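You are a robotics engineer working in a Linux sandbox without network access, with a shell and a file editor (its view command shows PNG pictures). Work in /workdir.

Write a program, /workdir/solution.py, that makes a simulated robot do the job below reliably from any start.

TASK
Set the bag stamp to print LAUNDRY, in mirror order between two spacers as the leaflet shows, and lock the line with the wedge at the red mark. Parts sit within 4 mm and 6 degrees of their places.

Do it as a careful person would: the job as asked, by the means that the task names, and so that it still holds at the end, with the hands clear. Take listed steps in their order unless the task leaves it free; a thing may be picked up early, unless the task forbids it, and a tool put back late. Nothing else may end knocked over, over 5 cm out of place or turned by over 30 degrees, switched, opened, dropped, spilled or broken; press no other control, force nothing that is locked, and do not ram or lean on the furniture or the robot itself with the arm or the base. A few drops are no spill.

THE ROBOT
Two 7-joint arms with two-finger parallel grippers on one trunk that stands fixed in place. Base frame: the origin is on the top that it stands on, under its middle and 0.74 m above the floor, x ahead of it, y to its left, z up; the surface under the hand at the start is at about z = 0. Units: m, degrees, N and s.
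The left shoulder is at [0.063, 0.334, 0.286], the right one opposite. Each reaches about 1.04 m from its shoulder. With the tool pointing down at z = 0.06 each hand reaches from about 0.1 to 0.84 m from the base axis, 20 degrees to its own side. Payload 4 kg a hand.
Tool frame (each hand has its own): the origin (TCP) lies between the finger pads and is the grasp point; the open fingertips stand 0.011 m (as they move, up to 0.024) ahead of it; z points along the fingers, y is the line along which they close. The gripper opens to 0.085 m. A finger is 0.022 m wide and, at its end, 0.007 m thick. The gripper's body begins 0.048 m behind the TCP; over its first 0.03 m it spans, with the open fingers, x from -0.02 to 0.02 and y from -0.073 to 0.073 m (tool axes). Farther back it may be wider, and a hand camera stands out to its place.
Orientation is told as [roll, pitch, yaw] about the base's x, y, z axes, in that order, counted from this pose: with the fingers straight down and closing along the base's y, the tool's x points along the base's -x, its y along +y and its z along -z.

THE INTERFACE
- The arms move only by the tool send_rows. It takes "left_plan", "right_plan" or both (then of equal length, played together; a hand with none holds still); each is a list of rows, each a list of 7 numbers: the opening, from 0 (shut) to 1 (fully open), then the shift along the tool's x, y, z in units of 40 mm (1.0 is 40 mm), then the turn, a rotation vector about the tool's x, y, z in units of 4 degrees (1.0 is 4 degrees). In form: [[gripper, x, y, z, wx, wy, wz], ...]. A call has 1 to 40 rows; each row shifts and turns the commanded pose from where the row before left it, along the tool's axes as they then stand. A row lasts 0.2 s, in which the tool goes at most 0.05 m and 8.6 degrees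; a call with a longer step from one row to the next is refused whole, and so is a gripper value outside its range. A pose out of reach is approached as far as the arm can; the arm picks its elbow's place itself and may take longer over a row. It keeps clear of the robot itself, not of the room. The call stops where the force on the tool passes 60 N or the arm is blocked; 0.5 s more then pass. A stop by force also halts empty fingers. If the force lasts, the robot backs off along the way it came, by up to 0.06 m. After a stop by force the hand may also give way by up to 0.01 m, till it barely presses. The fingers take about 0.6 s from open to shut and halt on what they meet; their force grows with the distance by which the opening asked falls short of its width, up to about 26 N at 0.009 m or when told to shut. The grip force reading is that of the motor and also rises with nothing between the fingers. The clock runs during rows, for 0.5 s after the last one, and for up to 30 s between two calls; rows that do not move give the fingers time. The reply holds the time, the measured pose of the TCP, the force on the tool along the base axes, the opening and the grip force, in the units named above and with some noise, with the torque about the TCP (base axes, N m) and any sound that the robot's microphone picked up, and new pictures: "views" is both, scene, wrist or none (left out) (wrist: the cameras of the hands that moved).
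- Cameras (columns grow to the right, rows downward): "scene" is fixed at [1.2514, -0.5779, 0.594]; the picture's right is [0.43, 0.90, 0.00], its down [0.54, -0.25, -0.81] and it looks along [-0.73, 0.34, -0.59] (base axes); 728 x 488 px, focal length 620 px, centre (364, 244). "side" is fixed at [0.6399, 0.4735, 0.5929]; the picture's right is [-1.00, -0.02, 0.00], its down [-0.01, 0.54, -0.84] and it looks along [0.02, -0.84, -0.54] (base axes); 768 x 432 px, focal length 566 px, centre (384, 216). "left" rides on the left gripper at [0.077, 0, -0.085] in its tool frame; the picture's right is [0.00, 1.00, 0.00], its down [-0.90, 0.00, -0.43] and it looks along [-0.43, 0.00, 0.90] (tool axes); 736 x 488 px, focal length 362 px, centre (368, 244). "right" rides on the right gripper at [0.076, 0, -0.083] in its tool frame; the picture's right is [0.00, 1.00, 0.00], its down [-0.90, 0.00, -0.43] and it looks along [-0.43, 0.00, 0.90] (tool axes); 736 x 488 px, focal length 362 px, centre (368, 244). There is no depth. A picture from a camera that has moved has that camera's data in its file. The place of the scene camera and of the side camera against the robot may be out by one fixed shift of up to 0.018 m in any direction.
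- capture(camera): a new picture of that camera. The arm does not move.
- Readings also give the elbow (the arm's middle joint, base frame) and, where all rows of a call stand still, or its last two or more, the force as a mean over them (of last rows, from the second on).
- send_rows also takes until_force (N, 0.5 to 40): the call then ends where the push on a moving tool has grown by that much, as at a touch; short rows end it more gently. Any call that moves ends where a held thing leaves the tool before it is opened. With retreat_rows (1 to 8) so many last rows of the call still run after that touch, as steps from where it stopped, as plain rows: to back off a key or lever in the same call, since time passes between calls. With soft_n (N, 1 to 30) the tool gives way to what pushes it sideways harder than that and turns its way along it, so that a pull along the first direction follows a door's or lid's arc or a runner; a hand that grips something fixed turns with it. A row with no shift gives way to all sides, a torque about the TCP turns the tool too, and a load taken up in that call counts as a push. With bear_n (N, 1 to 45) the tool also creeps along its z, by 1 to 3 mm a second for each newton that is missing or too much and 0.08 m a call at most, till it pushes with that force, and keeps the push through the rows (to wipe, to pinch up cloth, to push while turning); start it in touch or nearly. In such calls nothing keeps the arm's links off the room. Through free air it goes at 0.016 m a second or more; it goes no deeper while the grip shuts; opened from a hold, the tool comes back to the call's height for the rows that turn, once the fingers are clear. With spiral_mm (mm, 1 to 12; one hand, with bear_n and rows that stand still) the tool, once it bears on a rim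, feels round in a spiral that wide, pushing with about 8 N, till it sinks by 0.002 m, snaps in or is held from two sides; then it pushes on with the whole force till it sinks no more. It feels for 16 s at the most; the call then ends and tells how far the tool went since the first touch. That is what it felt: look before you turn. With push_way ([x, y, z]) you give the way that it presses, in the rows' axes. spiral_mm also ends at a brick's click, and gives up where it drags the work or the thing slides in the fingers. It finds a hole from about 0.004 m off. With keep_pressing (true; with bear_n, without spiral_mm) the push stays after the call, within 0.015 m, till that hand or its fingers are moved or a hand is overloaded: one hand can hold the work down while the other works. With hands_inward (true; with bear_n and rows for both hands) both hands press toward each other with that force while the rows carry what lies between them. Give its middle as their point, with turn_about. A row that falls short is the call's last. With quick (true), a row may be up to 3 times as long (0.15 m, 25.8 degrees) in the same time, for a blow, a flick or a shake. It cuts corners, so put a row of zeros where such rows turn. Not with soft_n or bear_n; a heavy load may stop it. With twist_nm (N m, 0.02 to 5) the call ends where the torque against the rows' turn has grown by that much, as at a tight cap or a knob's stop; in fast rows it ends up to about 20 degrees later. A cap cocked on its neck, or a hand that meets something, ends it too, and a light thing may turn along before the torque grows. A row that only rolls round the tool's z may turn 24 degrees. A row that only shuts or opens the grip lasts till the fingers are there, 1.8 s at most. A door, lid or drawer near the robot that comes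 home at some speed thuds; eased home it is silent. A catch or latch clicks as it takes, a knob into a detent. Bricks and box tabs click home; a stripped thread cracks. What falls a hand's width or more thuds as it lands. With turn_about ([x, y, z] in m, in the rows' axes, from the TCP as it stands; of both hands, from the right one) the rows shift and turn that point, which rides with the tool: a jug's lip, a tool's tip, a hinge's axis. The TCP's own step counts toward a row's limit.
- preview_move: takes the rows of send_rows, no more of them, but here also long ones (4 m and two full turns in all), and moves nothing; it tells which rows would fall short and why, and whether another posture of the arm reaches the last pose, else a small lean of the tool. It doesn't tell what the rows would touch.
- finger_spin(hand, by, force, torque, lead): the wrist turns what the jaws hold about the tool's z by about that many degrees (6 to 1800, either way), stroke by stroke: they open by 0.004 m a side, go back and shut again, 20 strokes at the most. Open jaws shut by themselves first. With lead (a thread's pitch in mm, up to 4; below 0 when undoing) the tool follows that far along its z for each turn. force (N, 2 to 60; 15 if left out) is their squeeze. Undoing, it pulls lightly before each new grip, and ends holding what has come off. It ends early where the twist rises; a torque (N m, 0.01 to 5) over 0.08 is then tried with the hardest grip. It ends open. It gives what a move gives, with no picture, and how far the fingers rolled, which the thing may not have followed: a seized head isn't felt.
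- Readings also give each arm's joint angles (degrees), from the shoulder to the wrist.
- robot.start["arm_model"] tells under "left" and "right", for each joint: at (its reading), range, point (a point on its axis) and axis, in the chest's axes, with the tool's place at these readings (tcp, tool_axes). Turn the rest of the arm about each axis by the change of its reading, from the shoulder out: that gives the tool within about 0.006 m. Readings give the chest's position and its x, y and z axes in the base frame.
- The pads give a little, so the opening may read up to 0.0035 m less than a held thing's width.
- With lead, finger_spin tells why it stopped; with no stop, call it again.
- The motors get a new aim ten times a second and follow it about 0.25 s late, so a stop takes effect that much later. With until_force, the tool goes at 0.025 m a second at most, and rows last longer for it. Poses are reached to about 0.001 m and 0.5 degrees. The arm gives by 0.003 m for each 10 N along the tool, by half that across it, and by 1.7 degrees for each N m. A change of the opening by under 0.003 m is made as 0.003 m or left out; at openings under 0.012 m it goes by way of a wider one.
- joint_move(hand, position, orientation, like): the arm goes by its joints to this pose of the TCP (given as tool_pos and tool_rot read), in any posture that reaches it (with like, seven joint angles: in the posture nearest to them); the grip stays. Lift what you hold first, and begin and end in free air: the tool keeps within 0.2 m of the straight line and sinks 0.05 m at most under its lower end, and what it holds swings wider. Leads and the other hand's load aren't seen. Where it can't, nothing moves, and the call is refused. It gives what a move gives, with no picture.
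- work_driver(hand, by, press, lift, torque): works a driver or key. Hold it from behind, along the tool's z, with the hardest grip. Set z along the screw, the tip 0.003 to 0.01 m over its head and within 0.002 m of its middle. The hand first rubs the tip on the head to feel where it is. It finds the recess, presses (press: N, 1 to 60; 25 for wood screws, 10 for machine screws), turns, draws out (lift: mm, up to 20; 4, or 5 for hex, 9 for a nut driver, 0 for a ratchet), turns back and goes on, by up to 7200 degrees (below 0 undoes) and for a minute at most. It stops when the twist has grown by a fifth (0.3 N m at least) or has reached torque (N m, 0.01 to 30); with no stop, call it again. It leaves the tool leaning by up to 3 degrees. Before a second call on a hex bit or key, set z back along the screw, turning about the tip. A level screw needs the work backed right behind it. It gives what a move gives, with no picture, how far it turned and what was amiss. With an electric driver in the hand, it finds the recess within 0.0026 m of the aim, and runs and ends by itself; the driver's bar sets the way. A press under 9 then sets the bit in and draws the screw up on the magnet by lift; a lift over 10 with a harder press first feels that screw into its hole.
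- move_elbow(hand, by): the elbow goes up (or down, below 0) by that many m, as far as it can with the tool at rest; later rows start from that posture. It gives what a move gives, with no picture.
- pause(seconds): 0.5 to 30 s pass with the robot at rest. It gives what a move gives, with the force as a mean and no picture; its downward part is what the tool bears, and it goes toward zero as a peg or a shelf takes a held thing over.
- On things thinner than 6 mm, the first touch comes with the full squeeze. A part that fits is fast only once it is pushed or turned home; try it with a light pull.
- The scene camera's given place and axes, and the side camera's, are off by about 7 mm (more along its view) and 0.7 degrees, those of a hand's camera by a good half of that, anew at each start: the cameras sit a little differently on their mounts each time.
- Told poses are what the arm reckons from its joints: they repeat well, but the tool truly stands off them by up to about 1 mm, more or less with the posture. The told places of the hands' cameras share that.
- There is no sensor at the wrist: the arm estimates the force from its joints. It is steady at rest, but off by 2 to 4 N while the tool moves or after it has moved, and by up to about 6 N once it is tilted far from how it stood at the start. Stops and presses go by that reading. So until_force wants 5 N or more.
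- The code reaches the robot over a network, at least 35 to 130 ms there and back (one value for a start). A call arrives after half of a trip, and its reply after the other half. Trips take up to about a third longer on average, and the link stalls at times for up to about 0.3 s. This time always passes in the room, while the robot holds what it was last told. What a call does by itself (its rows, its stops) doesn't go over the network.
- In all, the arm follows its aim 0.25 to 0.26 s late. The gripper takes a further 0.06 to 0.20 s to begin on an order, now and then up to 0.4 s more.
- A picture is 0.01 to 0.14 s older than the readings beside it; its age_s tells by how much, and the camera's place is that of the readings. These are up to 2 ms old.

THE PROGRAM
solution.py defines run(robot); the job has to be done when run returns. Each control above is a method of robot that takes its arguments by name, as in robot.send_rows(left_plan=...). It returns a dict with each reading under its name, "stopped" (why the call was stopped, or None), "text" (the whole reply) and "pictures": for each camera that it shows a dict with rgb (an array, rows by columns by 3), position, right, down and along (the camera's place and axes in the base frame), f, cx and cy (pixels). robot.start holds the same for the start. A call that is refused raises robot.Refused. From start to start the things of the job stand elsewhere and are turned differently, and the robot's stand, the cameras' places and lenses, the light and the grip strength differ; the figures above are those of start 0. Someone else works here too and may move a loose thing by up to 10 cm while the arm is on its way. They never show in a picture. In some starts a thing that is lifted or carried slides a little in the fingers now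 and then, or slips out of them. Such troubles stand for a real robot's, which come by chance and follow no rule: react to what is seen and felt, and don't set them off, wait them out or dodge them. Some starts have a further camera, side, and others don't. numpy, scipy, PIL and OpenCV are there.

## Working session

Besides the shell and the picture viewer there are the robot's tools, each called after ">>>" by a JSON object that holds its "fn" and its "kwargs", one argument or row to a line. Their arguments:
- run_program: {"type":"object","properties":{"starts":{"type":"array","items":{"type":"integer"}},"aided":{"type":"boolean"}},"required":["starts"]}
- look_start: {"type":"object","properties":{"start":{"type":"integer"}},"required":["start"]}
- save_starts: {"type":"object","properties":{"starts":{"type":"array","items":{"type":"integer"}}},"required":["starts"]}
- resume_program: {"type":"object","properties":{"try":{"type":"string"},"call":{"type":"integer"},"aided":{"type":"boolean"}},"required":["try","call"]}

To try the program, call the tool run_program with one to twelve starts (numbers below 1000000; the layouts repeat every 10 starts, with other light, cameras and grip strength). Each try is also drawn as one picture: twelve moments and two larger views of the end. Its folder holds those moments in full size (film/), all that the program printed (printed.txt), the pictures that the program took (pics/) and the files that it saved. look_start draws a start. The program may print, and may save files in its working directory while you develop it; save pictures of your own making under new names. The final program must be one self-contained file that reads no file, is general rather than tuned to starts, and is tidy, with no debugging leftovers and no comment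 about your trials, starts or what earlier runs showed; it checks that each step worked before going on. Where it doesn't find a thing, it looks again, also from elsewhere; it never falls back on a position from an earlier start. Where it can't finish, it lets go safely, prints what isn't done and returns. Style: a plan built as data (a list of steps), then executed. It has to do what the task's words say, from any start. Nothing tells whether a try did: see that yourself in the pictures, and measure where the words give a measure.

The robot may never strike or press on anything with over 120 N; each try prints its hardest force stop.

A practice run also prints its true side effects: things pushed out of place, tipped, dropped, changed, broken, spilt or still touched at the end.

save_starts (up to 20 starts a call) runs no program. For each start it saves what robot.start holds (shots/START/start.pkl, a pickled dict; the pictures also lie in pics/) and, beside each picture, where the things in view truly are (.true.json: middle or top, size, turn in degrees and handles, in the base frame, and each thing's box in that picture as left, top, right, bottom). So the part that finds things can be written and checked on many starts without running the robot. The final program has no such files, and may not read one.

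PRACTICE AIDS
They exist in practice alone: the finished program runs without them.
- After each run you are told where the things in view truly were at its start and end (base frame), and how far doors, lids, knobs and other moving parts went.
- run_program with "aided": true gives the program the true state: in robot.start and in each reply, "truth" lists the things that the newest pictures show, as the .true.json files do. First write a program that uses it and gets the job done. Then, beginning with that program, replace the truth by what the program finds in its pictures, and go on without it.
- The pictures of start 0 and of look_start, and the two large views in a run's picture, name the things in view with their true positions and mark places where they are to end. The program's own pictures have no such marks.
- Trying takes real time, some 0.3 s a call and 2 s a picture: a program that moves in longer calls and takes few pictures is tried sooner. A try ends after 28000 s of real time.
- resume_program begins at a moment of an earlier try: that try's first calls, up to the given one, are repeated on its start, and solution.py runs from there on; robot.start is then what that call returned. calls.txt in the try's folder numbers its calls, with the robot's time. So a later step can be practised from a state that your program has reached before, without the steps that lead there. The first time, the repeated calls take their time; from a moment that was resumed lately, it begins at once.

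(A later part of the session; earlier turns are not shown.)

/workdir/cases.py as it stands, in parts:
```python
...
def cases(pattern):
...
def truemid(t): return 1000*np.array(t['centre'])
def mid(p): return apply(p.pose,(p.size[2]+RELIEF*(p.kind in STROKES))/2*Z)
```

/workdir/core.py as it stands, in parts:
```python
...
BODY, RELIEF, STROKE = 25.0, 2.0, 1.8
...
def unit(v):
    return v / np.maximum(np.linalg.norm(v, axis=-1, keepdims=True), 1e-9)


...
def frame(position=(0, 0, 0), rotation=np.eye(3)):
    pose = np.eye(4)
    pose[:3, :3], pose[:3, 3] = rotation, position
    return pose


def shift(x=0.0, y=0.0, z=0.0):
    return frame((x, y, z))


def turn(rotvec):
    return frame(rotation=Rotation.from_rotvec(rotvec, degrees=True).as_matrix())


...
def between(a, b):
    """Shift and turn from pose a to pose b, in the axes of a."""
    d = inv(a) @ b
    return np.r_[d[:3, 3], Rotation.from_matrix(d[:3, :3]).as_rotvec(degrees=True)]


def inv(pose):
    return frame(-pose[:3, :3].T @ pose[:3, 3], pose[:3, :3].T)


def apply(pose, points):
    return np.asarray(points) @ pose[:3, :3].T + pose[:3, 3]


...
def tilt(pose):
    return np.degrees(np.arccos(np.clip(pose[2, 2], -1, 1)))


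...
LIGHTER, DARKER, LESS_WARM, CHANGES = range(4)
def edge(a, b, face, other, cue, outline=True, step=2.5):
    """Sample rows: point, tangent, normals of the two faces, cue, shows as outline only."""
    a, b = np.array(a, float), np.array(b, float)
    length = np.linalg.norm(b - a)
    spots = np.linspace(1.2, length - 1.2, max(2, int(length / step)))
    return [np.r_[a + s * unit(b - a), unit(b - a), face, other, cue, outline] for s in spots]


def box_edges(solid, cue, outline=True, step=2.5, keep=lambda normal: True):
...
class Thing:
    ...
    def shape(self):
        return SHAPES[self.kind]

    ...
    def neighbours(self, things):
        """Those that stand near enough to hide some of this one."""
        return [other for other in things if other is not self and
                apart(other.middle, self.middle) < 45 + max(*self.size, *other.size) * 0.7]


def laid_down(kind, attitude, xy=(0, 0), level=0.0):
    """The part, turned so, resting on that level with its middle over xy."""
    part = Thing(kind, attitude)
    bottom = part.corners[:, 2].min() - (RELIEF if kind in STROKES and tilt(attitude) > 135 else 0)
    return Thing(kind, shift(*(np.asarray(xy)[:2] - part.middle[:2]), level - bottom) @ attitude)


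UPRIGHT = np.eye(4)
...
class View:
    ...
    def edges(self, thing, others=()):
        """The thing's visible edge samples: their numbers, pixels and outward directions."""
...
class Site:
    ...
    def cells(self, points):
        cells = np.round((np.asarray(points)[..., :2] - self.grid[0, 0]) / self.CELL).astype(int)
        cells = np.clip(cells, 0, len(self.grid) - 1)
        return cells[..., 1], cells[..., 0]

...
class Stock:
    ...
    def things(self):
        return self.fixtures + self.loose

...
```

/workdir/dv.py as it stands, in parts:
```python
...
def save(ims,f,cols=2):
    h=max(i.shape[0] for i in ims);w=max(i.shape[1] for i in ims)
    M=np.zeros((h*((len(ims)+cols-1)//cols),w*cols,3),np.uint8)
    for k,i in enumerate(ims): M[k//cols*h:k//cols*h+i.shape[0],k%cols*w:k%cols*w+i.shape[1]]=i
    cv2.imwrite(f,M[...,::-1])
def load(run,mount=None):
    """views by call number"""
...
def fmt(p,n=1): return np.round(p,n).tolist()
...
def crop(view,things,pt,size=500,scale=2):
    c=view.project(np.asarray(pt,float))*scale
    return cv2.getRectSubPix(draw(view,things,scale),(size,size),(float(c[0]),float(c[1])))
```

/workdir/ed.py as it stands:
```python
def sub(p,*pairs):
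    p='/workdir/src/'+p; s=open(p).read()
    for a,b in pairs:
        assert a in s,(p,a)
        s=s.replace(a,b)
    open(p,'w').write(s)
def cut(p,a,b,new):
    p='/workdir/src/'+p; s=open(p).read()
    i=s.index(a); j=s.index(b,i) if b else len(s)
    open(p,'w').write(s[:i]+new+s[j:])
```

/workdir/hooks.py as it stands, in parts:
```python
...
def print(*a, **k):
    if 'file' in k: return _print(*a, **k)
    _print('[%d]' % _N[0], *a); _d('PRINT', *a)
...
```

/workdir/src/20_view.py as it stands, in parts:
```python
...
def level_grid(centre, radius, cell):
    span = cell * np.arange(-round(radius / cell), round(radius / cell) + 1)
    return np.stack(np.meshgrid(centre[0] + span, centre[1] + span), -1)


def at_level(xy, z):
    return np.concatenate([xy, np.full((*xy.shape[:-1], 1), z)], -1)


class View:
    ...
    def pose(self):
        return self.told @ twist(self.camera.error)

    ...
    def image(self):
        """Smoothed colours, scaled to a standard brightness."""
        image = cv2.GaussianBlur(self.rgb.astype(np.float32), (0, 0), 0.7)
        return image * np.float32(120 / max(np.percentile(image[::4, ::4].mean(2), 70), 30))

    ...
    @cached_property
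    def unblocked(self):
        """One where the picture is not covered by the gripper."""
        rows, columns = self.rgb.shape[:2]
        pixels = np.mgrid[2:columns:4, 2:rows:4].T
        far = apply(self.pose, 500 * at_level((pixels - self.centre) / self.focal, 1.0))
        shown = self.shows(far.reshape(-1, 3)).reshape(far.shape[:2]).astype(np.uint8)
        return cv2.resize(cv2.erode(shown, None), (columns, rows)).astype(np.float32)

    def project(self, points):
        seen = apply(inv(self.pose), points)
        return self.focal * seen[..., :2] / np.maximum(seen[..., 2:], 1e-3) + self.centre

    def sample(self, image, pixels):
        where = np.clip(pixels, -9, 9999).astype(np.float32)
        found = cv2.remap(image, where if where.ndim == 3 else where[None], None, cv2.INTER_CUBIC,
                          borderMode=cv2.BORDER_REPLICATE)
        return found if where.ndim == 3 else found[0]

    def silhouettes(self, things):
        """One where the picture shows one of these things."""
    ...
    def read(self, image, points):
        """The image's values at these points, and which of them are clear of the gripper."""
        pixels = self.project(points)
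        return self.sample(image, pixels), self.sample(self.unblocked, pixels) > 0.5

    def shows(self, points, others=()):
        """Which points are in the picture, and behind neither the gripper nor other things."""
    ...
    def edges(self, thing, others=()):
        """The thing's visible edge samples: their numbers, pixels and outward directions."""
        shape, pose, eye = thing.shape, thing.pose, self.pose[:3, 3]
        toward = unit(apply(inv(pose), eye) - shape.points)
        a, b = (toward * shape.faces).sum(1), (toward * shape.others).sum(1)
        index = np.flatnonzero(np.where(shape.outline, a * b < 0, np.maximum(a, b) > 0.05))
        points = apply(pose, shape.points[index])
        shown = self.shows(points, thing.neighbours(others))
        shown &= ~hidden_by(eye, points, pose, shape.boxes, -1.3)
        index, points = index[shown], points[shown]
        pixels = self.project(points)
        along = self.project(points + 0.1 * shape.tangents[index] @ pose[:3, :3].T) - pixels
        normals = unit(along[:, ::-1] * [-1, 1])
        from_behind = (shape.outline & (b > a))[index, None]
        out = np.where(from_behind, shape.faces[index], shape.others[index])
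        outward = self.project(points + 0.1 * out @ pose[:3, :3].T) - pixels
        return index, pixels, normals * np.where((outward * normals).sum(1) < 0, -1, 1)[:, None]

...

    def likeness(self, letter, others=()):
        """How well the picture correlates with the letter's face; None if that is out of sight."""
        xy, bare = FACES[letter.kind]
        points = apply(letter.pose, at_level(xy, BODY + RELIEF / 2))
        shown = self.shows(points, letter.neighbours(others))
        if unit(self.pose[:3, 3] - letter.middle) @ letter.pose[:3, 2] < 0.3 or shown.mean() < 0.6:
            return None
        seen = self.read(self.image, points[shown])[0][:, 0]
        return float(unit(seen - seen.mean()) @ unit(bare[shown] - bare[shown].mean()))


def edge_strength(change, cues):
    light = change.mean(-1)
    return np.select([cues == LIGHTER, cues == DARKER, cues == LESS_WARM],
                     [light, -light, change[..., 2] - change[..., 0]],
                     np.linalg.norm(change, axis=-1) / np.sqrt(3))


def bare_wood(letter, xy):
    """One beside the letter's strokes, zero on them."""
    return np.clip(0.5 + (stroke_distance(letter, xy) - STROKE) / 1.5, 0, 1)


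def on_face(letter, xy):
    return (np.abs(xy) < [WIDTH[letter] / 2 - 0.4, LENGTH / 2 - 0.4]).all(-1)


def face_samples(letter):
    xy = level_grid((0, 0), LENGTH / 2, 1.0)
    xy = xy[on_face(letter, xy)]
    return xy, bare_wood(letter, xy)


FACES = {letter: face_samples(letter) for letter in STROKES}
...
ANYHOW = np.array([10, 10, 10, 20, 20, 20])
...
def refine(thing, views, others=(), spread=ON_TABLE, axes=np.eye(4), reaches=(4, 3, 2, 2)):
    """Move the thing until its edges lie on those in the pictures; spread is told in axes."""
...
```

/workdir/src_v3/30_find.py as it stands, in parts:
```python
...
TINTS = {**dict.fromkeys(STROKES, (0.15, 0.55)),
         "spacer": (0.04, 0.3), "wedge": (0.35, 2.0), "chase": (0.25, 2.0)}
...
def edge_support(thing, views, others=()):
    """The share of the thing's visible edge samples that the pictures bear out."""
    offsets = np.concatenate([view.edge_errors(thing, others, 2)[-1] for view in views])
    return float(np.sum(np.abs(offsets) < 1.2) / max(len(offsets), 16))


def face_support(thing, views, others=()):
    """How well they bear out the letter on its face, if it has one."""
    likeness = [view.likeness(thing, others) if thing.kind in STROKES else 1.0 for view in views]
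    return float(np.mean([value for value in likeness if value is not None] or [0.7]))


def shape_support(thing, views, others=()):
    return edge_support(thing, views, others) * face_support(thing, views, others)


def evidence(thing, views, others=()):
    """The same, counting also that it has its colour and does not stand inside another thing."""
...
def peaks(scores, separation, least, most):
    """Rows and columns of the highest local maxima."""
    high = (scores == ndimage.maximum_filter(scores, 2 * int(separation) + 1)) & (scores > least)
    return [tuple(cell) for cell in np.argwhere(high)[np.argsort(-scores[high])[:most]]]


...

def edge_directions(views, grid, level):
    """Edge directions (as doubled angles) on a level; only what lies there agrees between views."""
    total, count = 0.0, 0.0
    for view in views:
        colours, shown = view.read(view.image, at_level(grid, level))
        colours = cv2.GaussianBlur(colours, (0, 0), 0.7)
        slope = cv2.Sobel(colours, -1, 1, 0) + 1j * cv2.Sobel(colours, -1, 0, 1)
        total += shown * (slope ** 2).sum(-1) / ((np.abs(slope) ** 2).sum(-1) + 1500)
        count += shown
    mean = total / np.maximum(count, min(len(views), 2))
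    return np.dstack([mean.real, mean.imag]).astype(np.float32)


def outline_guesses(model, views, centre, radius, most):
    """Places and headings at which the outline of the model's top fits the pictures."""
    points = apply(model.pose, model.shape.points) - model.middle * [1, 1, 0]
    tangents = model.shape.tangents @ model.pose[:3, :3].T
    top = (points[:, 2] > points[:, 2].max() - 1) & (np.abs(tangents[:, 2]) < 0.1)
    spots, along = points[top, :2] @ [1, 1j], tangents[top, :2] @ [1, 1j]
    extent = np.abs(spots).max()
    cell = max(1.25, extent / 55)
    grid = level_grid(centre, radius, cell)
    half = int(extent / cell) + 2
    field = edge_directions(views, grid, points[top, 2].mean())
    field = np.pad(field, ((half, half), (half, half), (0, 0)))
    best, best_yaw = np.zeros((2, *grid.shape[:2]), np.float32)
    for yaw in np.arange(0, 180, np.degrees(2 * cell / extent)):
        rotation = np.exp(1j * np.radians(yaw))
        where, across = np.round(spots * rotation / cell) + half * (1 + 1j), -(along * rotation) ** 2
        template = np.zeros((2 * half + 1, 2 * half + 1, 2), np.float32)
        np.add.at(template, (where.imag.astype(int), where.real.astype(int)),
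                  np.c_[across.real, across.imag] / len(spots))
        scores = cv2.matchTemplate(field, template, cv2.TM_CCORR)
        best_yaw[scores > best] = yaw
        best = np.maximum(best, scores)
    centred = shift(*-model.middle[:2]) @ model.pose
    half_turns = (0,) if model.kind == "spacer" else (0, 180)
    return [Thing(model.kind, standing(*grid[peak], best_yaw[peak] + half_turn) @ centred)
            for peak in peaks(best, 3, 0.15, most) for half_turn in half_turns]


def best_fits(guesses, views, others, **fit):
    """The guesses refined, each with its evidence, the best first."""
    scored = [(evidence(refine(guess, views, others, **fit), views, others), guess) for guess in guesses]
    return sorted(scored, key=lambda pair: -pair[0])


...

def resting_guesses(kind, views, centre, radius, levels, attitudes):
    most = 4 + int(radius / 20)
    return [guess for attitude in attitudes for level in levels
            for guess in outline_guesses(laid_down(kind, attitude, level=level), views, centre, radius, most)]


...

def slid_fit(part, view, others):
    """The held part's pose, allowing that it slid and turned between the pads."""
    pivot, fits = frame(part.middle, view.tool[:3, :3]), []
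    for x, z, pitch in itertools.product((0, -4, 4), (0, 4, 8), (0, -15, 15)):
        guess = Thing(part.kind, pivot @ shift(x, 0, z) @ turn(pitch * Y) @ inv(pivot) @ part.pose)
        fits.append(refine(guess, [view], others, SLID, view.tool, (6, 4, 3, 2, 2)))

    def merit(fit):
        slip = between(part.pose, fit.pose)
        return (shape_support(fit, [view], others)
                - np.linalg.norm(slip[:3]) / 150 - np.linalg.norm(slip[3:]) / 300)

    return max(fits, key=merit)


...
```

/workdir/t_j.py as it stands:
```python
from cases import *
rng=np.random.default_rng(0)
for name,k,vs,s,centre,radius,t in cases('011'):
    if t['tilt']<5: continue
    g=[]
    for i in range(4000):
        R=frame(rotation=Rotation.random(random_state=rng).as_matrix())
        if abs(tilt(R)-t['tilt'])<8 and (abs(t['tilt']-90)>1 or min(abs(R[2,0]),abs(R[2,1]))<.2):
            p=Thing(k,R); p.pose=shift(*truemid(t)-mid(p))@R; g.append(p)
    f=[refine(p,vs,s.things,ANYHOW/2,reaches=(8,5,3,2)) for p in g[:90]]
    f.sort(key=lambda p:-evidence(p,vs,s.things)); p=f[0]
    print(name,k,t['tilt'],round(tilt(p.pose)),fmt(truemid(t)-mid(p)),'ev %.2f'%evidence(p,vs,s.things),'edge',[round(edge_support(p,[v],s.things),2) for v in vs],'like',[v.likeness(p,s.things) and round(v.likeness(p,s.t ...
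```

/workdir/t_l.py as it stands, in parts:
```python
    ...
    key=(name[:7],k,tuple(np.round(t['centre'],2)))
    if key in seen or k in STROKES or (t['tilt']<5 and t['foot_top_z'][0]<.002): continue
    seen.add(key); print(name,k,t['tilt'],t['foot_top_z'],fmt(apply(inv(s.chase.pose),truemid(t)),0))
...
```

View /workdir/v/a.png

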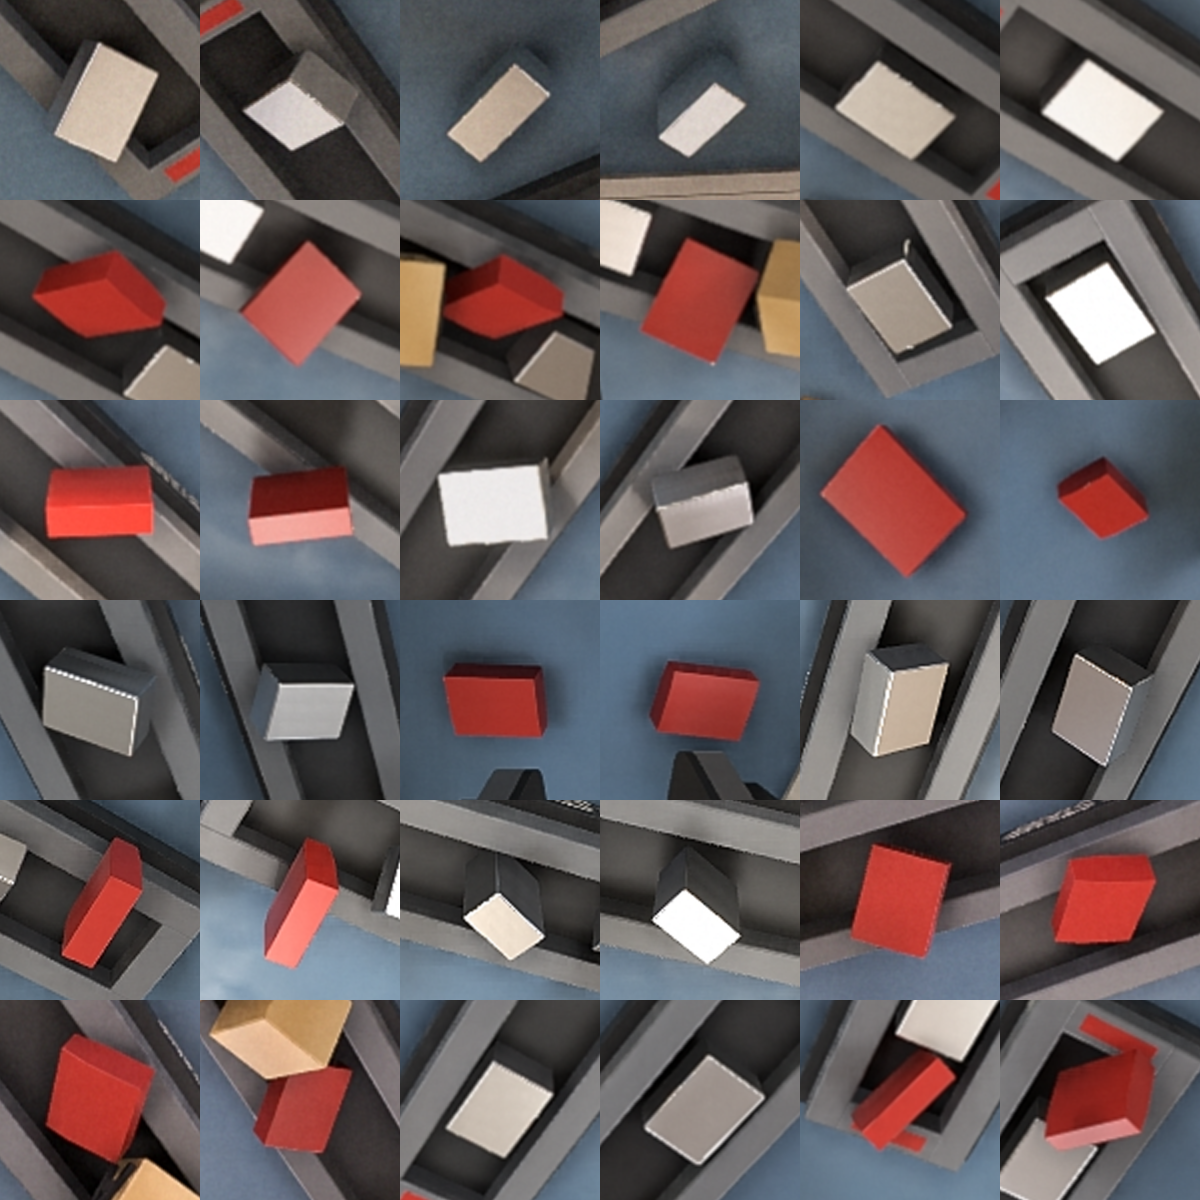

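```bash
cd /workdir && python - <<'E'
from ed import *
cut('20_view.py',"    def likeness(self, letter, others=()):","def edge_strength",'''    def likeness(self, letter, others=()):
        """How well the picture correlates with the letter's face; None if that is out of sight."""
        xy, sight = FACES[letter.kind], unit(apply(inv(letter.pose), self.pose[:3, 3]) - BODY * Z)
        points = apply(letter.pose, at_level(xy, BODY))
        shown = self.shows(points, letter.neighbours(others))
        if sight[2] < 0.25 or shown.mean() < 0.6:
            return None
        passing = np.linspace(0, RELIEF, 3)[:, None, None] * sight[:2] / sight[2]
        bare = bare_wood(letter.kind, xy[shown] + passing).min(0)
        seen = self.read(self.image, points[shown])[0][:, 0]
        return float(unit(seen - seen.mean()) @ unit(bare - bare.mean()))


''')
sub('20_view.py',('''    xy = xy[on_face(letter, xy)]
    return xy, bare_wood(letter, xy)
''','''    return xy[on_face(letter, xy)]
'''))
E
python t_j.py
```

```text
011_111@144 D 31 32 [-1.6, 0.6, 0.1] ev 0.86 edge [0.99, 0.84, 0.93, 0.89] like [0.96, 0.94, 0.9, 0.94] cos [0.96, 0.57, 0.42, 0.79]
011_112@247 N 90 88 [0.6, -0.7, 0.0] ev 0.61 edge [0.76, 0.96, 0.92, 0.98] like [0.69, None, None, None] cos [0.32, 0.02, -0.59, -0.38]
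011_113@80 Y 33 33 [-0.1, 0.0, -0.0] ev 0.93 edge [0.92, 0.99, 0.97, 0.95] like [0.98, 0.98, 0.97, 0.96] cos [0.98, 0.84, 0.45, 0.54]
011_113@116 Y 90 89 [-0.1, -0.3, 0.1] ev 0.74 edge [0.87, 1.0, 1.0, 0.97] like [None, None, None, 0.77] cos [0.02, -0.47, 0.05, 0.56]
011_113@307 A 180 180 [-0.3, 0.4, 0.4] ev 0.66 edge [0.9, 0.95, 1.0, 0.62] like [None, None, None, None] cos [-0.63, -0.82, -0.97, -0.7]
011_113@336 A 90 90 [-0.5, -0.1, -0.3] ev 0.85 edge [0.84, 0.96, 0.99, 0.86] like [None, 0.92, None, None] cos [-0.11, 0.45, 0.05, -0.54]
011_114@207 U 90 90 [-0.6, 1.0, -0.0] ev 0.70 edge [0.93, 0.92, 0.71, 0.76] like [0.83, None, None, None] cos [0.38, -0.19, -0.62, -0.16]
```

```bash
cd /workdir && python - <<'E'
from ed import *
sub('20_view.py',('''        index = np.flatnonzero(np.where(shape.outline, a * b < 0, np.maximum(a, b) > 0.05))
''','''        turned_away = (shape.cues == LIGHTER) & (toward[:, 2] < 0.2)
        index = np.flatnonzero(np.where(shape.outline, a * b < 0, np.maximum(a, b) > 0.05) & ~turned_away)
'''))
cut('30_find.py',"def edge_directions(","def outline_guesses",'''def edge_field(colours):
    """The direction of the colours' slope, as a doubled angle, fading where there is no edge."""
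    slope = cv2.Sobel(colours, -1, 1, 0) + 1j * cv2.Sobel(colours, -1, 0, 1)
    field = (slope ** 2).sum(-1) / ((np.abs(slope) ** 2).sum(-1) + 1500)
    return np.dstack([field.real, field.imag]).astype(np.float32)


def edge_directions(views, grid, level):
    """The edge field on a level; only what lies at that level agrees between views."""
    total, count = 0.0, 0.0
    for view in views:
        colours, shown = view.read(view.image, at_level(grid, level))
        total += shown[..., None] * edge_field(cv2.GaussianBlur(colours, (0, 0), 0.7))
        count += shown[..., None]
    return (total / np.maximum(count, min(len(views), 2))).astype(np.float32)


''')
cut('30_find.py',"def resting_guesses(","def slid_fit",'''def colour_match(kind, view, others):
    """How far each pixel has the colour of that kind and does not belong to a known part."""
    low, high = TINTS[kind]
    match = np.clip(np.minimum(view.tint - low, high - view.tint) / 0.15, 0, 1)
    if kind == "spacer":
        match = (match > 0) * np.clip(view.image.mean(2) / 200, 0, 1)
    parts = [other for other in others if other.kind != "chase"]
    return (match * (1 - view.silhouettes(parts)) * view.unblocked).astype(np.float32)


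def blobs(matches, views, centre, radius):
    """Points in space at which all the pictures show a patch of the size of a part."""
    grid, levels, scores = level_grid(centre, radius, 3), np.arange(6, 52, 5), 0.0
    for match, view in zip(matches, views):
        pixels_per_mm = view.focal / np.linalg.norm(view.pose[:3, 3] - at_level(grid.mean((0, 1)), 20))
        patch, around = (cv2.GaussianBlur(match, (0, 0), size * pixels_per_mm) for size in (6, 18))
        scores += np.array([view.read(patch - around, at_level(grid, z))[0] for z in levels])
    return [at_level(grid[cell], levels[scores.argmax(0)[cell]])
            for cell in peaks(scores.max(0) / len(views), 5, 0.06, 6)]


def tumbled_guesses(kind, blob, matches, views):
    """Let random poses near the blob compete to lay their edges on those in the pictures."""
    chance, count = np.random.default_rng(0), 6000
    size = Thing(kind, UPRIGHT).size
    rows = np.array(box_edges(np.outer([-0.5, 0.5], size), CHANGES, step=99))
    spots, along = rows[:, :3] * (1 - 0.4 * np.abs(rows[:, 3:6])), rows[:, 3:6]
    fields = [cv2.GaussianBlur(edge_field(view.image), (0, 0), 1.5) for view in views]
    middles = blob + chance.normal(size=(count, 3)) * [3, 3, 6]
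    turns = Rotation.random(count, chance)
    for spread in (1, 0.8, 0.6, 0.4, 0.3, 0.2):
        axes, scores = turns.as_matrix().transpose(0, 2, 1), 0.0
        points = middles[:, None] + spots @ axes
        for match, field, view in zip(matches, fields, views):
            pixels = view.project(points)
            direction = unit(view.project(points + along @ axes) - pixels) @ [1, 1j]
            scores -= (view.sample(field, pixels) @ [1, 1j] / direction ** 2).real.mean(1)
            scores += 0.5 * view.read(match, middles[:, None] + 0.8 * spots @ axes)[0].mean(1)
        best = np.argsort(-scores)[:count // 20]
        guesses = [frame(middles[k], axes[k].T) @ shift(z=-size[2] / 2) for k in best[:4]]
        middles = middles[best.repeat(20)] + chance.normal(size=(count, 3)) * 2.5 * spread
        turns = turns[best.repeat(20)] * Rotation.from_rotvec(chance.normal(size=(count, 3)) * 0.15 * spread)
    return [Thing(kind, pose) for pose in guesses]


def every_way_up(part):
    """The part with its sides exchanged in all ways, as it is nearly a cube."""
    middle = shift(z=part.size[2] / 2)
    return [Thing(part.kind, part.pose @ middle @ turn(yaw * Z) @ attitude @ inv(middle))
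            for attitude in ATTITUDES for yaw in range(0, 360, 90)]


def tumbled_fits(kind, views, others, centre, radius):
    """Fits of a part that may lie anyhow, on the table or on other things."""
    matches, fits = [colour_match(kind, view, others) for view in views], []
    for blob in blobs(matches, views, centre, radius):
        rough = tumbled_guesses(kind, blob, matches, views)
        rough = max((refine(guess, views, others, ANYHOW) for guess in rough), key=lambda part: edge_support(part, views, others))
        fits.append((blob, rough, best_fits(every_way_up(rough), views, others, spread=ANYHOW, reaches=(8, 6, 4, 3, 2))))
    return fits


''')
E
cat > t_m.py <<'E'
from cases import *
import time,sys
rng=np.random.default_rng(0)
def oracle(k,t,vs,s):
    g=[]
    for i in range(6000):
        R=frame(rotation=Rotation.random(random_state=rng).as_matrix())
        if abs(tilt(R)-t['tilt'])<10:
            p=Thing(k,R); p.pose=shift(*truemid(t)-mid(p))@R; g.append(p)
    if t['tilt']<3: g=[laid_down(k,turn(t['yaw']*Z),truemid(t),1000*t['foot_top_z'][0])]
    f=[refine(p,vs,s.things,ANYHOW/3,reaches=(8,5,3,2)) for p in g[:150]]
    return max(f,key=lambda p:shape_support(p,vs,s.things)-np.linalg.norm(truemid(t)-mid(p))/20)
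out=[]; known={}
allc=list(cases(sys.argv[1]))
for name,k,vs,s,centre,radius,t in allc:
    key=(name[:7],k,tuple(t['centre']))
    near=[q for q in known if q[:2]==key[:2] and np.abs(np.array(q[2])-key[2]).max()<.0015]
    new=not near
    if new: known[key]=oracle(k,t,vs,s)
    out.append((name,k,vs,s,centre,radius,t,known[near[0] if near else key],new))
res=[]
for name,k,vs,s,centre,radius,t,p,new in out:
    if not new: continue
    s.loose=s.loose+[o[7] for o in out if o[0]==name and o[7] is not p]
    for v in vs:
        for a in ('image','tint','unblocked'): v.__dict__.pop(a,None)
    res.append((name,k,vs,s,centre,radius,t,p))
    print(name,k,t['tilt'],round(tilt(p.pose)),fmt(truemid(t)-mid(p)),'ev %.2f edge %.2f face %.2f'%(evidence(p,vs,s.things),edge_support(p,vs,s.things),face_support(p,vs,s.things)))
pickle.dump(res,open('cases_%s.pkl'%sys.argv[1],'wb'))
E
(python t_m.py 011 > o1.txt 2>&1 &) ; python t_m.py 012; cat o1.txt
```

```text
012_120@58 spacer 80 81 [0.3, -0.3, 0.2] ev 0.93 edge 0.93 face 1.00
012_120@82 spacer 180 180 [0.1, -0.1, -0.0] ev 0.83 edge 0.83 face 1.00
012_120@104 A 65 67 [0.1, 0.7, -0.2] ev 0.93 edge 0.96 face 0.97
012_121@73 Y 0 1 [-0.1, 0.1, 0.1] ev 0.96 edge 0.99 face 0.97
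012_121@158 spacer 90 90 [-0.0, 0.1, 0.1] ev 0.88 edge 0.88 face 1.00
012_121@182 wedge 78 78 [0.3, 0.3, 0.0] ev 0.93 edge 0.93 face 1.00
012_121@205 D 97 97 [0.0, 0.0, -0.2] ev 0.59 edge 0.78 face 0.76
012_121@205 wedge 86 86 [-0.6, 0.4, -0.2] ev 0.91 edge 0.91 face 1.00
012_121@227 A 180 178 [-0.2, 0.6, 0.3] ev 0.66 edge 0.94 face 0.70
012_122@56 spacer 90 90 [0.8, 0.9, 0.3] ev 0.93 edge 0.93 face 1.00
012_122@79 wedge 0 0 [0.3, 0.5, -0.3] ev 0.71 edge 0.95 face 1.00
012_122@102 spacer 104 77 [0.8, 0.9, -0.2] ev 0.93 edge 0.93 face 1.00
012_122@102 wedge 90 86 [0.4, 1.5, -0.6] ev 0.93 edge 0.93 face 1.00
012_122@126 U 37 37 [0.0, 0.6, -0.2] ev 0.92 edge 0.95 face 0.97
012_123@136 spacer 79 79 [0.3, 0.3, -0.1] ev 0.93 edge 0.93 face 1.00
012_123@173 N 0 0 [0.1, 0.6, 0.5] ev 0.94 edge 0.97 face 0.97
012_123@173 wedge 90 89 [0.2, 0.5, -0.4] ev 1.00 edge 1.00 face 1.00
012_123@198 N 90 89 [0.6, 0.7, 0.8] ev 0.66 edge 0.85 face 0.77
012_123@198 A 31 31 [0.6, 0.2, 0.2] ev 0.94 edge 0.98 face 0.96
012_124@57 spacer 125 125 [0.8, -0.1, -0.1] ev 0.92 edge 0.92 face 1.00
012_124@80 wedge 0 0 [0.4, -0.2, -0.5] ev 0.99 edge 0.99 face 1.00
012_124@105 spacer 90 90 [1.2, 0.2, 0.2] ev 0.91 edge 0.91 face 1.00
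012_124@128 N 57 57 [1.0, 0.6, 0.4] ev 0.90 edge 0.94 face 0.96
012_125@55 spacer 0 0 [0.6, 0.2, 0.0] ev 0.81 edge 0.81 face 1.00
012_125@183 wedge 103 103 [-0.1, 0.1, 0.2] ev 0.96 edge 0.96 face 1.00
012_125@206 A 90 90 [0.9, 0.5, -0.1] ev 0.72 edge 0.80 face 0.90
012_125@206 wedge 73 73 [0.8, 0.5, -0.0] ev 1.00 edge 1.00 face 1.00
012_125@228 N 0 0 [0.8, 0.3, 0.7] ev 0.96 edge 0.99 face 0.96
012_126@157 spacer 90 91 [0.3, -0.2, 0.2] ev 0.93 edge 0.93 face 1.00
012_126@182 wedge 153 153 [-0.1, -0.6, -0.1] ev 0.82 edge 0.93 face 1.00
012_126@204 U 90 90 [0.2, -0.7, 0.1] ev 0.86 edge 0.97 face 0.89
012_126@204 P 0 1 [0.5, -0.7, 0.8] ev 0.95 edge 0.99 face 0.96
012_126@227 N 124 125 [-0.1, -0.3, 0.3] ev 0.70 edge 1.00 face 0.70
011_111@144 D 31 32 [-1.5, 0.6, 0.1] ev 0.86 edge 0.91 face 0.94
011_112@58 spacer 0 0 [0.3, -0.7, 0.4] ev 0.89 edge 0.89 face 1.00
011_112@190 N 0 0 [0.8, -0.0, 0.6] ev 0.97 edge 1.00 face 0.97
011_112@219 N 0 0 [0.1, -0.3, 0.6] ev 0.96 edge 1.00 face 0.96
011_112@247 N 90 90 [0.5, -0.5, 0.0] ev 0.63 edge 0.90 face 0.70
011_113@80 Y 33 33 [-0.0, 0.1, -0.1] ev 0.93 edge 0.96 face 0.97
011_113@116 Y 90 90 [-0.0, -0.3, 0.1] ev 0.78 edge 0.97 face 0.80
011_113@307 A 180 180 [-0.3, 0.2, 0.2] ev 0.70 edge 1.00 face 0.70
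011_113@336 A 90 91 [-0.5, -0.1, -0.3] ev 0.92 edge 0.99 face 0.93
011_114@207 U 90 90 [-0.7, 0.9, -0.0] ev 0.81 edge 0.96 face 0.84
```

```bash
cd /workdir && cat > t_n.py <<'E'
from cases import *
import time,sys
C=pickle.load(open('cases_011.pkl','rb'))+pickle.load(open('cases_012.pkl','rb'))
def ang(a,b):
    return min(np.linalg.norm(between(a.pose,b.pose@turn(r))[3:]) for r in (0*X,180*X,180*Y,180*Z))
for name,k,vs,s,centre,radius,t,p in C[int(sys.argv[1])::2]:
    t0=time.process_time(); o=s.things
    F=tumbled_fits(k,vs,o,centre,radius)
    out=[]
    for blob,rough,fits in F:
        e,q=fits[0]; d=np.linalg.norm(q.middle-p.middle)
        out.append(('*[b%.0f r%.2f ev%.2f e%.2f d%.1f a%.0f/%.0f]'%(np.linalg.norm(blob-p.middle),edge_support(rough,vs,o),e,edge_support(q,vs,o),d,ang(p,q),np.linalg.norm(between(p.pose,q.pose)[3:]))) if np.linalg.norm(blob-p.middle)<22 else '%.2f/%.2f'%(e,edge_support(q,vs,o)))
    print(name[2:],k,t['tilt'],'%.2f'%evidence(p,vs,o),' '.join(out),'t%.0f'%(time.process_time()-t0),flush=True)
E
export OMP_NUM_THREADS=1 OPENBLAS_NUM_THREADS=1; (timeout 550 python t_n.py 0 > o1.txt 2>&1 &) ; sleep 2; timeout 550 python t_n.py 1 > o2.txt 2>&1; sleep 20; cat o1.txt o2.txt | sort
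```

```text
1_111@144 D 31 0.86 *[b9 r0.90 ev0.86 e0.91 d0.0 a0/0] 0.39/0.56 0.11/0.28 0.43/0.62 0.00/0.12 0.29/0.42 t14
1_112@190 N 0 0.97 *[b7 r1.00 ev0.97 e1.00 d0.0 a0/0] 0.12/0.25 0.04/0.19 0.07/0.27 0.10/0.30 t10
1_112@219 N 0 0.96 *[b7 r1.00 ev0.96 e1.00 d0.0 a0/180] 0.03/0.19 0.30/0.57 0.29/0.41 0.07/0.13 t11
1_112@247 N 90 0.63 *[b6 r0.90 ev0.63 e0.90 d0.0 a0/0] 0.39/0.55 0.17/0.24 0.00/0.18 0.17/0.24 0.18/0.26 t12
1_112@58 spacer 0 0.89 *[b11 r0.89 ev0.89 e0.89 d0.2 a0/180] 0.42/0.42 0.00/0.00 0.00/0.45 0.00/0.62 0.00/0.70 t13
1_113@116 Y 90 0.78 *[b5 r0.98 ev0.78 e0.98 d0.1 a1/1] 0.13/0.18 0.13/0.18 0.12/0.17 t8
1_113@307 A 180 0.70 0.34/0.49 *[b12 r1.00 ev0.70 e1.00 d0.2 a1/180] 0.19/0.28 0.08/0.35 0.22/0.31 0.17/0.24 t12
1_113@336 A 90 0.92 *[b10 r0.98 ev0.92 e0.99 d0.0 a0/0] 0.04/0.10 0.23/0.33 0.44/0.63 0.34/0.49 t10
1_113@80 Y 33 0.93 0.33/0.47 *[b11 r0.95 ev0.93 e0.95 d0.1 a0/0] 0.15/0.22 0.25/0.36 0.15/0.21 0.00/0.04 t13
1_114@207 U 90 0.81 *[b6 r0.89 ev0.80 e0.96 d0.0 a0/0] 0.33/0.47 0.29/0.41 0.19/0.27 0.16/0.23 0.16/0.22 t12
2_120@104 A 65 0.93 *[b12 r0.99 ev0.95 e0.98 d0.3 a2/2] 0.17/0.24 0.10/0.27 0.13/0.19 0.00/0.05 0.14/0.21 t12
2_120@58 spacer 80 0.93 *[b6 r0.93 ev0.93 e0.93 d0.2 a0/180] 0.00/0.45 0.00/0.47 0.00/0.00 0.63/0.63 0.00/0.25 t11
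2_120@82 spacer 180 0.83 *[b10 r0.60 ev0.82 e0.82 d0.2 a0/180] 0.37/0.37 0.32/0.32 0.93/0.93 0.50/0.50 0.30/0.30 t12
2_121@158 spacer 90 0.88 *[b9 r0.46 ev0.48 e0.48 d2.9 a35/147] 0.17/0.33 0.26/0.26 0.00/0.72 0.43/0.43 0.00/0.48 t11
2_121@182 wedge 78 0.93 *[b3 r0.92 ev0.92 e0.92 d0.0 a0/0] 0.49/0.49 0.00/0.34 0.81/0.81 t7
2_121@205 D 97 0.59 *[b8 r0.72 ev0.59 e0.78 d0.0 a0/0] 0.39/0.55 0.12/0.17 0.06/0.21 t9
2_121@205 wedge 86 0.91 *[b5 r0.91 ev0.90 e0.90 d0.1 a0/0] 0.49/0.49 0.00/0.00 t8
2_121@227 A 180 0.66 *[b4 r0.47 ev0.65 e0.93 d0.0 a0/180] 0.03/0.18 0.20/0.28 0.15/0.34 0.20/0.33 t11
2_121@73 Y 0 0.96 *[b8 r1.00 ev0.96 e1.00 d0.0 a0/0] 0.16/0.24 0.17/0.24 0.18/0.26 0.08/0.17 0.15/0.28 t12
2_122@102 spacer 104 0.93 *[b8 r0.92 ev0.92 e0.92 d0.2 a1/180] 0.33/0.33 0.00/0.68 0.00/0.33 0.44/0.44 0.00/0.95 t11
2_122@102 wedge 90 0.93 *[b2 r0.93 ev0.92 e0.92 d0.1 a1/180] 0.00/0.33 0.31/0.33 0.63/0.63 0.30/0.36 0.17/0.31 t14
2_122@126 U 37 0.92 *[b10 r0.92 ev0.92 e0.95 d0.0 a0/0] 0.41/0.59 0.03/0.18 0.16/0.23 0.16/0.31 0.17/0.25 t13
2_122@56 spacer 90 0.93 *[b9 r0.45 ev0.49 e0.49 d3.2 a35/173] 0.26/0.26 0.00/0.46 0.14/0.32 0.40/0.40 0.28/0.29 t11
2_122@79 wedge 0 0.71 *[b3 r0.85 ev0.71 e0.95 d0.0 a0/180] 0.52/0.52 0.10/0.43 0.12/0.23 0.36/0.40 0.08/0.29 t11
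2_123@136 spacer 79 0.93 *[b8 r0.93 ev0.93 e0.93 d0.2 a0/180] 0.46/0.46 0.32/0.32 0.28/0.30 0.00/0.30 0.00/0.28 t11
2_123@173 N 0 0.94 0.37/0.53 0.20/0.29 *[b15 r0.94 ev0.94 e0.97 d0.0 a0/180] 0.17/0.25 *[b17 r0.31 ev0.88 e0.94 d0.5 a0/0] 0.14/0.22 t14
2_123@173 wedge 90 1.00 *[b2 r1.00 ev1.00 e1.00 d0.1 a0/0] 0.54/0.54 0.56/0.56 0.47/0.47 0.81/0.81 0.23/0.24 t12
2_123@198 A 31 0.94 *[b10 r0.98 ev0.94 e0.98 d0.0 a0/0] 0.26/0.39 0.19/0.28 0.21/0.30 0.09/0.13 0.29/0.50 t12
2_123@198 N 90 0.66 *[b12 r0.90 ev0.64 e0.84 d0.1 a0/180] 0.26/0.39 0.20/0.31 0.17/0.24 0.07/0.21 0.15/0.21 t13
2_124@105 spacer 90 0.91 *[b16 r0.92 ev0.89 e0.89 d0.0 a0/0] 0.32/0.40 0.00/0.41 0.00/0.00 0.00/0.46 0.42/0.42 t13
2_124@128 N 57 0.90 *[b12 r0.93 ev0.90 e0.94 d0.1 a0/180] 0.27/0.38 0.32/0.45 0.17/0.25 0.13/0.19 0.10/0.15 t13
2_124@57 spacer 125 0.92 *[b5 r0.90 ev0.90 e0.90 d0.1 a0/0] 0.18/0.18 0.56/0.56 0.00/0.61 0.00/0.25 0.00/0.42 t13
2_124@80 wedge 0 0.99 *[b3 r1.00 ev0.99 e0.99 d0.0 a0/0] 0.49/0.50 0.26/0.49 0.28/0.39 0.08/0.08 t11
2_125@183 wedge 103 0.96 *[b3 r0.95 ev0.95 e0.95 d0.1 a1/1] 0.47/0.47 0.00/0.51 0.10/0.16 0.26/0.28 0.34/0.56 t12
2_125@206 A 90 0.72 *[b8 r0.84 ev0.70 e0.80 d0.1 a0/0] 0.36/0.52 0.29/0.41 0.09/0.24 0.26/0.37 0.27/0.39 t15
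2_125@206 wedge 73 1.00 *[b5 r0.99 ev0.99 e0.99 d0.0 a1/1] 0.52/0.52 0.00/0.00 0.25/0.32 0.33/0.39 t12
2_125@228 N 0 0.96 *[b9 r1.00 ev0.96 e0.99 d0.0 a0/0] 0.32/0.46 0.06/0.26 0.19/0.28 0.00/0.12 0.25/0.36 t14
2_125@55 spacer 0 0.81 *[b11 r0.81 ev0.81 e0.81 d0.0 a0/180] 0.45/0.62 0.39/0.54 0.50/0.62 0.11/0.19 0.40/0.65 t11
2_126@157 spacer 90 0.93 *[b9 r0.93 ev0.92 e0.92 d0.2 a0/180] 0.36/0.36 0.42/0.42 0.00/0.19 0.00/0.00 0.50/0.50 t12
2_126@182 wedge 153 0.82 *[b7 r0.91 ev0.83 e0.91 d0.4 a0/0] 0.07/0.30 0.17/0.27 0.22/0.35 0.08/0.18 0.09/0.16 t12
2_126@204 P 0 0.95 0.33/0.46 *[b9 r0.98 ev0.95 e0.99 d0.0 a0/0] 0.08/0.19 0.05/0.21 0.08/0.20 0.20/0.29 t12
2_126@204 U 90 0.86 0.29/0.41 *[b8 r0.76 ev0.85 e0.97 d0.1 a1/1] 0.04/0.08 0.04/0.17 0.03/0.19 0.27/0.38 t13
2_126@227 N 124 0.70 *[b16 r1.00 ev0.70 e1.00 d0.1 a1/180] 0.36/0.51 0.51/0.73 0.24/0.34 0.08/0.18 0.28/0.41 t12
```

```bash
cd /workdir && cat > t_o.py <<'E'
from cases import *
C=pickle.load(open('cases_011.pkl','rb'))+pickle.load(open('cases_012.pkl','rb'))
ims=[]
for nm,kk in (('121@182','wedge'),('123@173','wedge'),('120@82','spacer'),('120@58','spacer')):
    name,k,vs,s,centre,radius,t,p=[c for c in C if nm in c[0] and c[1]==kk][0]
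    F=[f[2][0] for f in tumbled_fits(k,vs,s.things,centre,radius)]
    e,q=max([f for f in F if np.linalg.norm(f[1].middle-p.middle)>15],key=lambda f:f[0])
    print(nm,e,fmt(q.middle),fmt(apply(inv(s.chase.pose),q.middle)),tilt(q.pose),[len(v.edges(q,s.things)[0]) for v in vs],s.site.heights[s.site.cells(q.middle)])
    for v in vs: ims.append(crop(v,[q],q.middle,220,2))
save(ims,'v/a.png',4)
E
python t_o.py
```

```text
121@182 0.8076923076923077 [612.0, -154.9, 69.9] [101.1, -158.3, 69.9] 60.330722522324095 [0, 16, 0, 36] 0.0
123@173 0.5555555555555556 [686.4, -205.7, 53.5] [-172.6, -150.5, 53.5] 94.53429746105822 [50, 0, 58, 0] 0.0
120@82 0.9272727272727272 [606.7, -424.6, 25.1] [65.1, -9.3, 25.1] 98.67566465163786 [0, 88, 72, 60] 0.0
120@58 0.6302521008403361 [482.2, -542.0, 2.8] [-6.6, -164.7, 2.8] 58.52678888906718 [90, 58, 90, 0] 275.0
```

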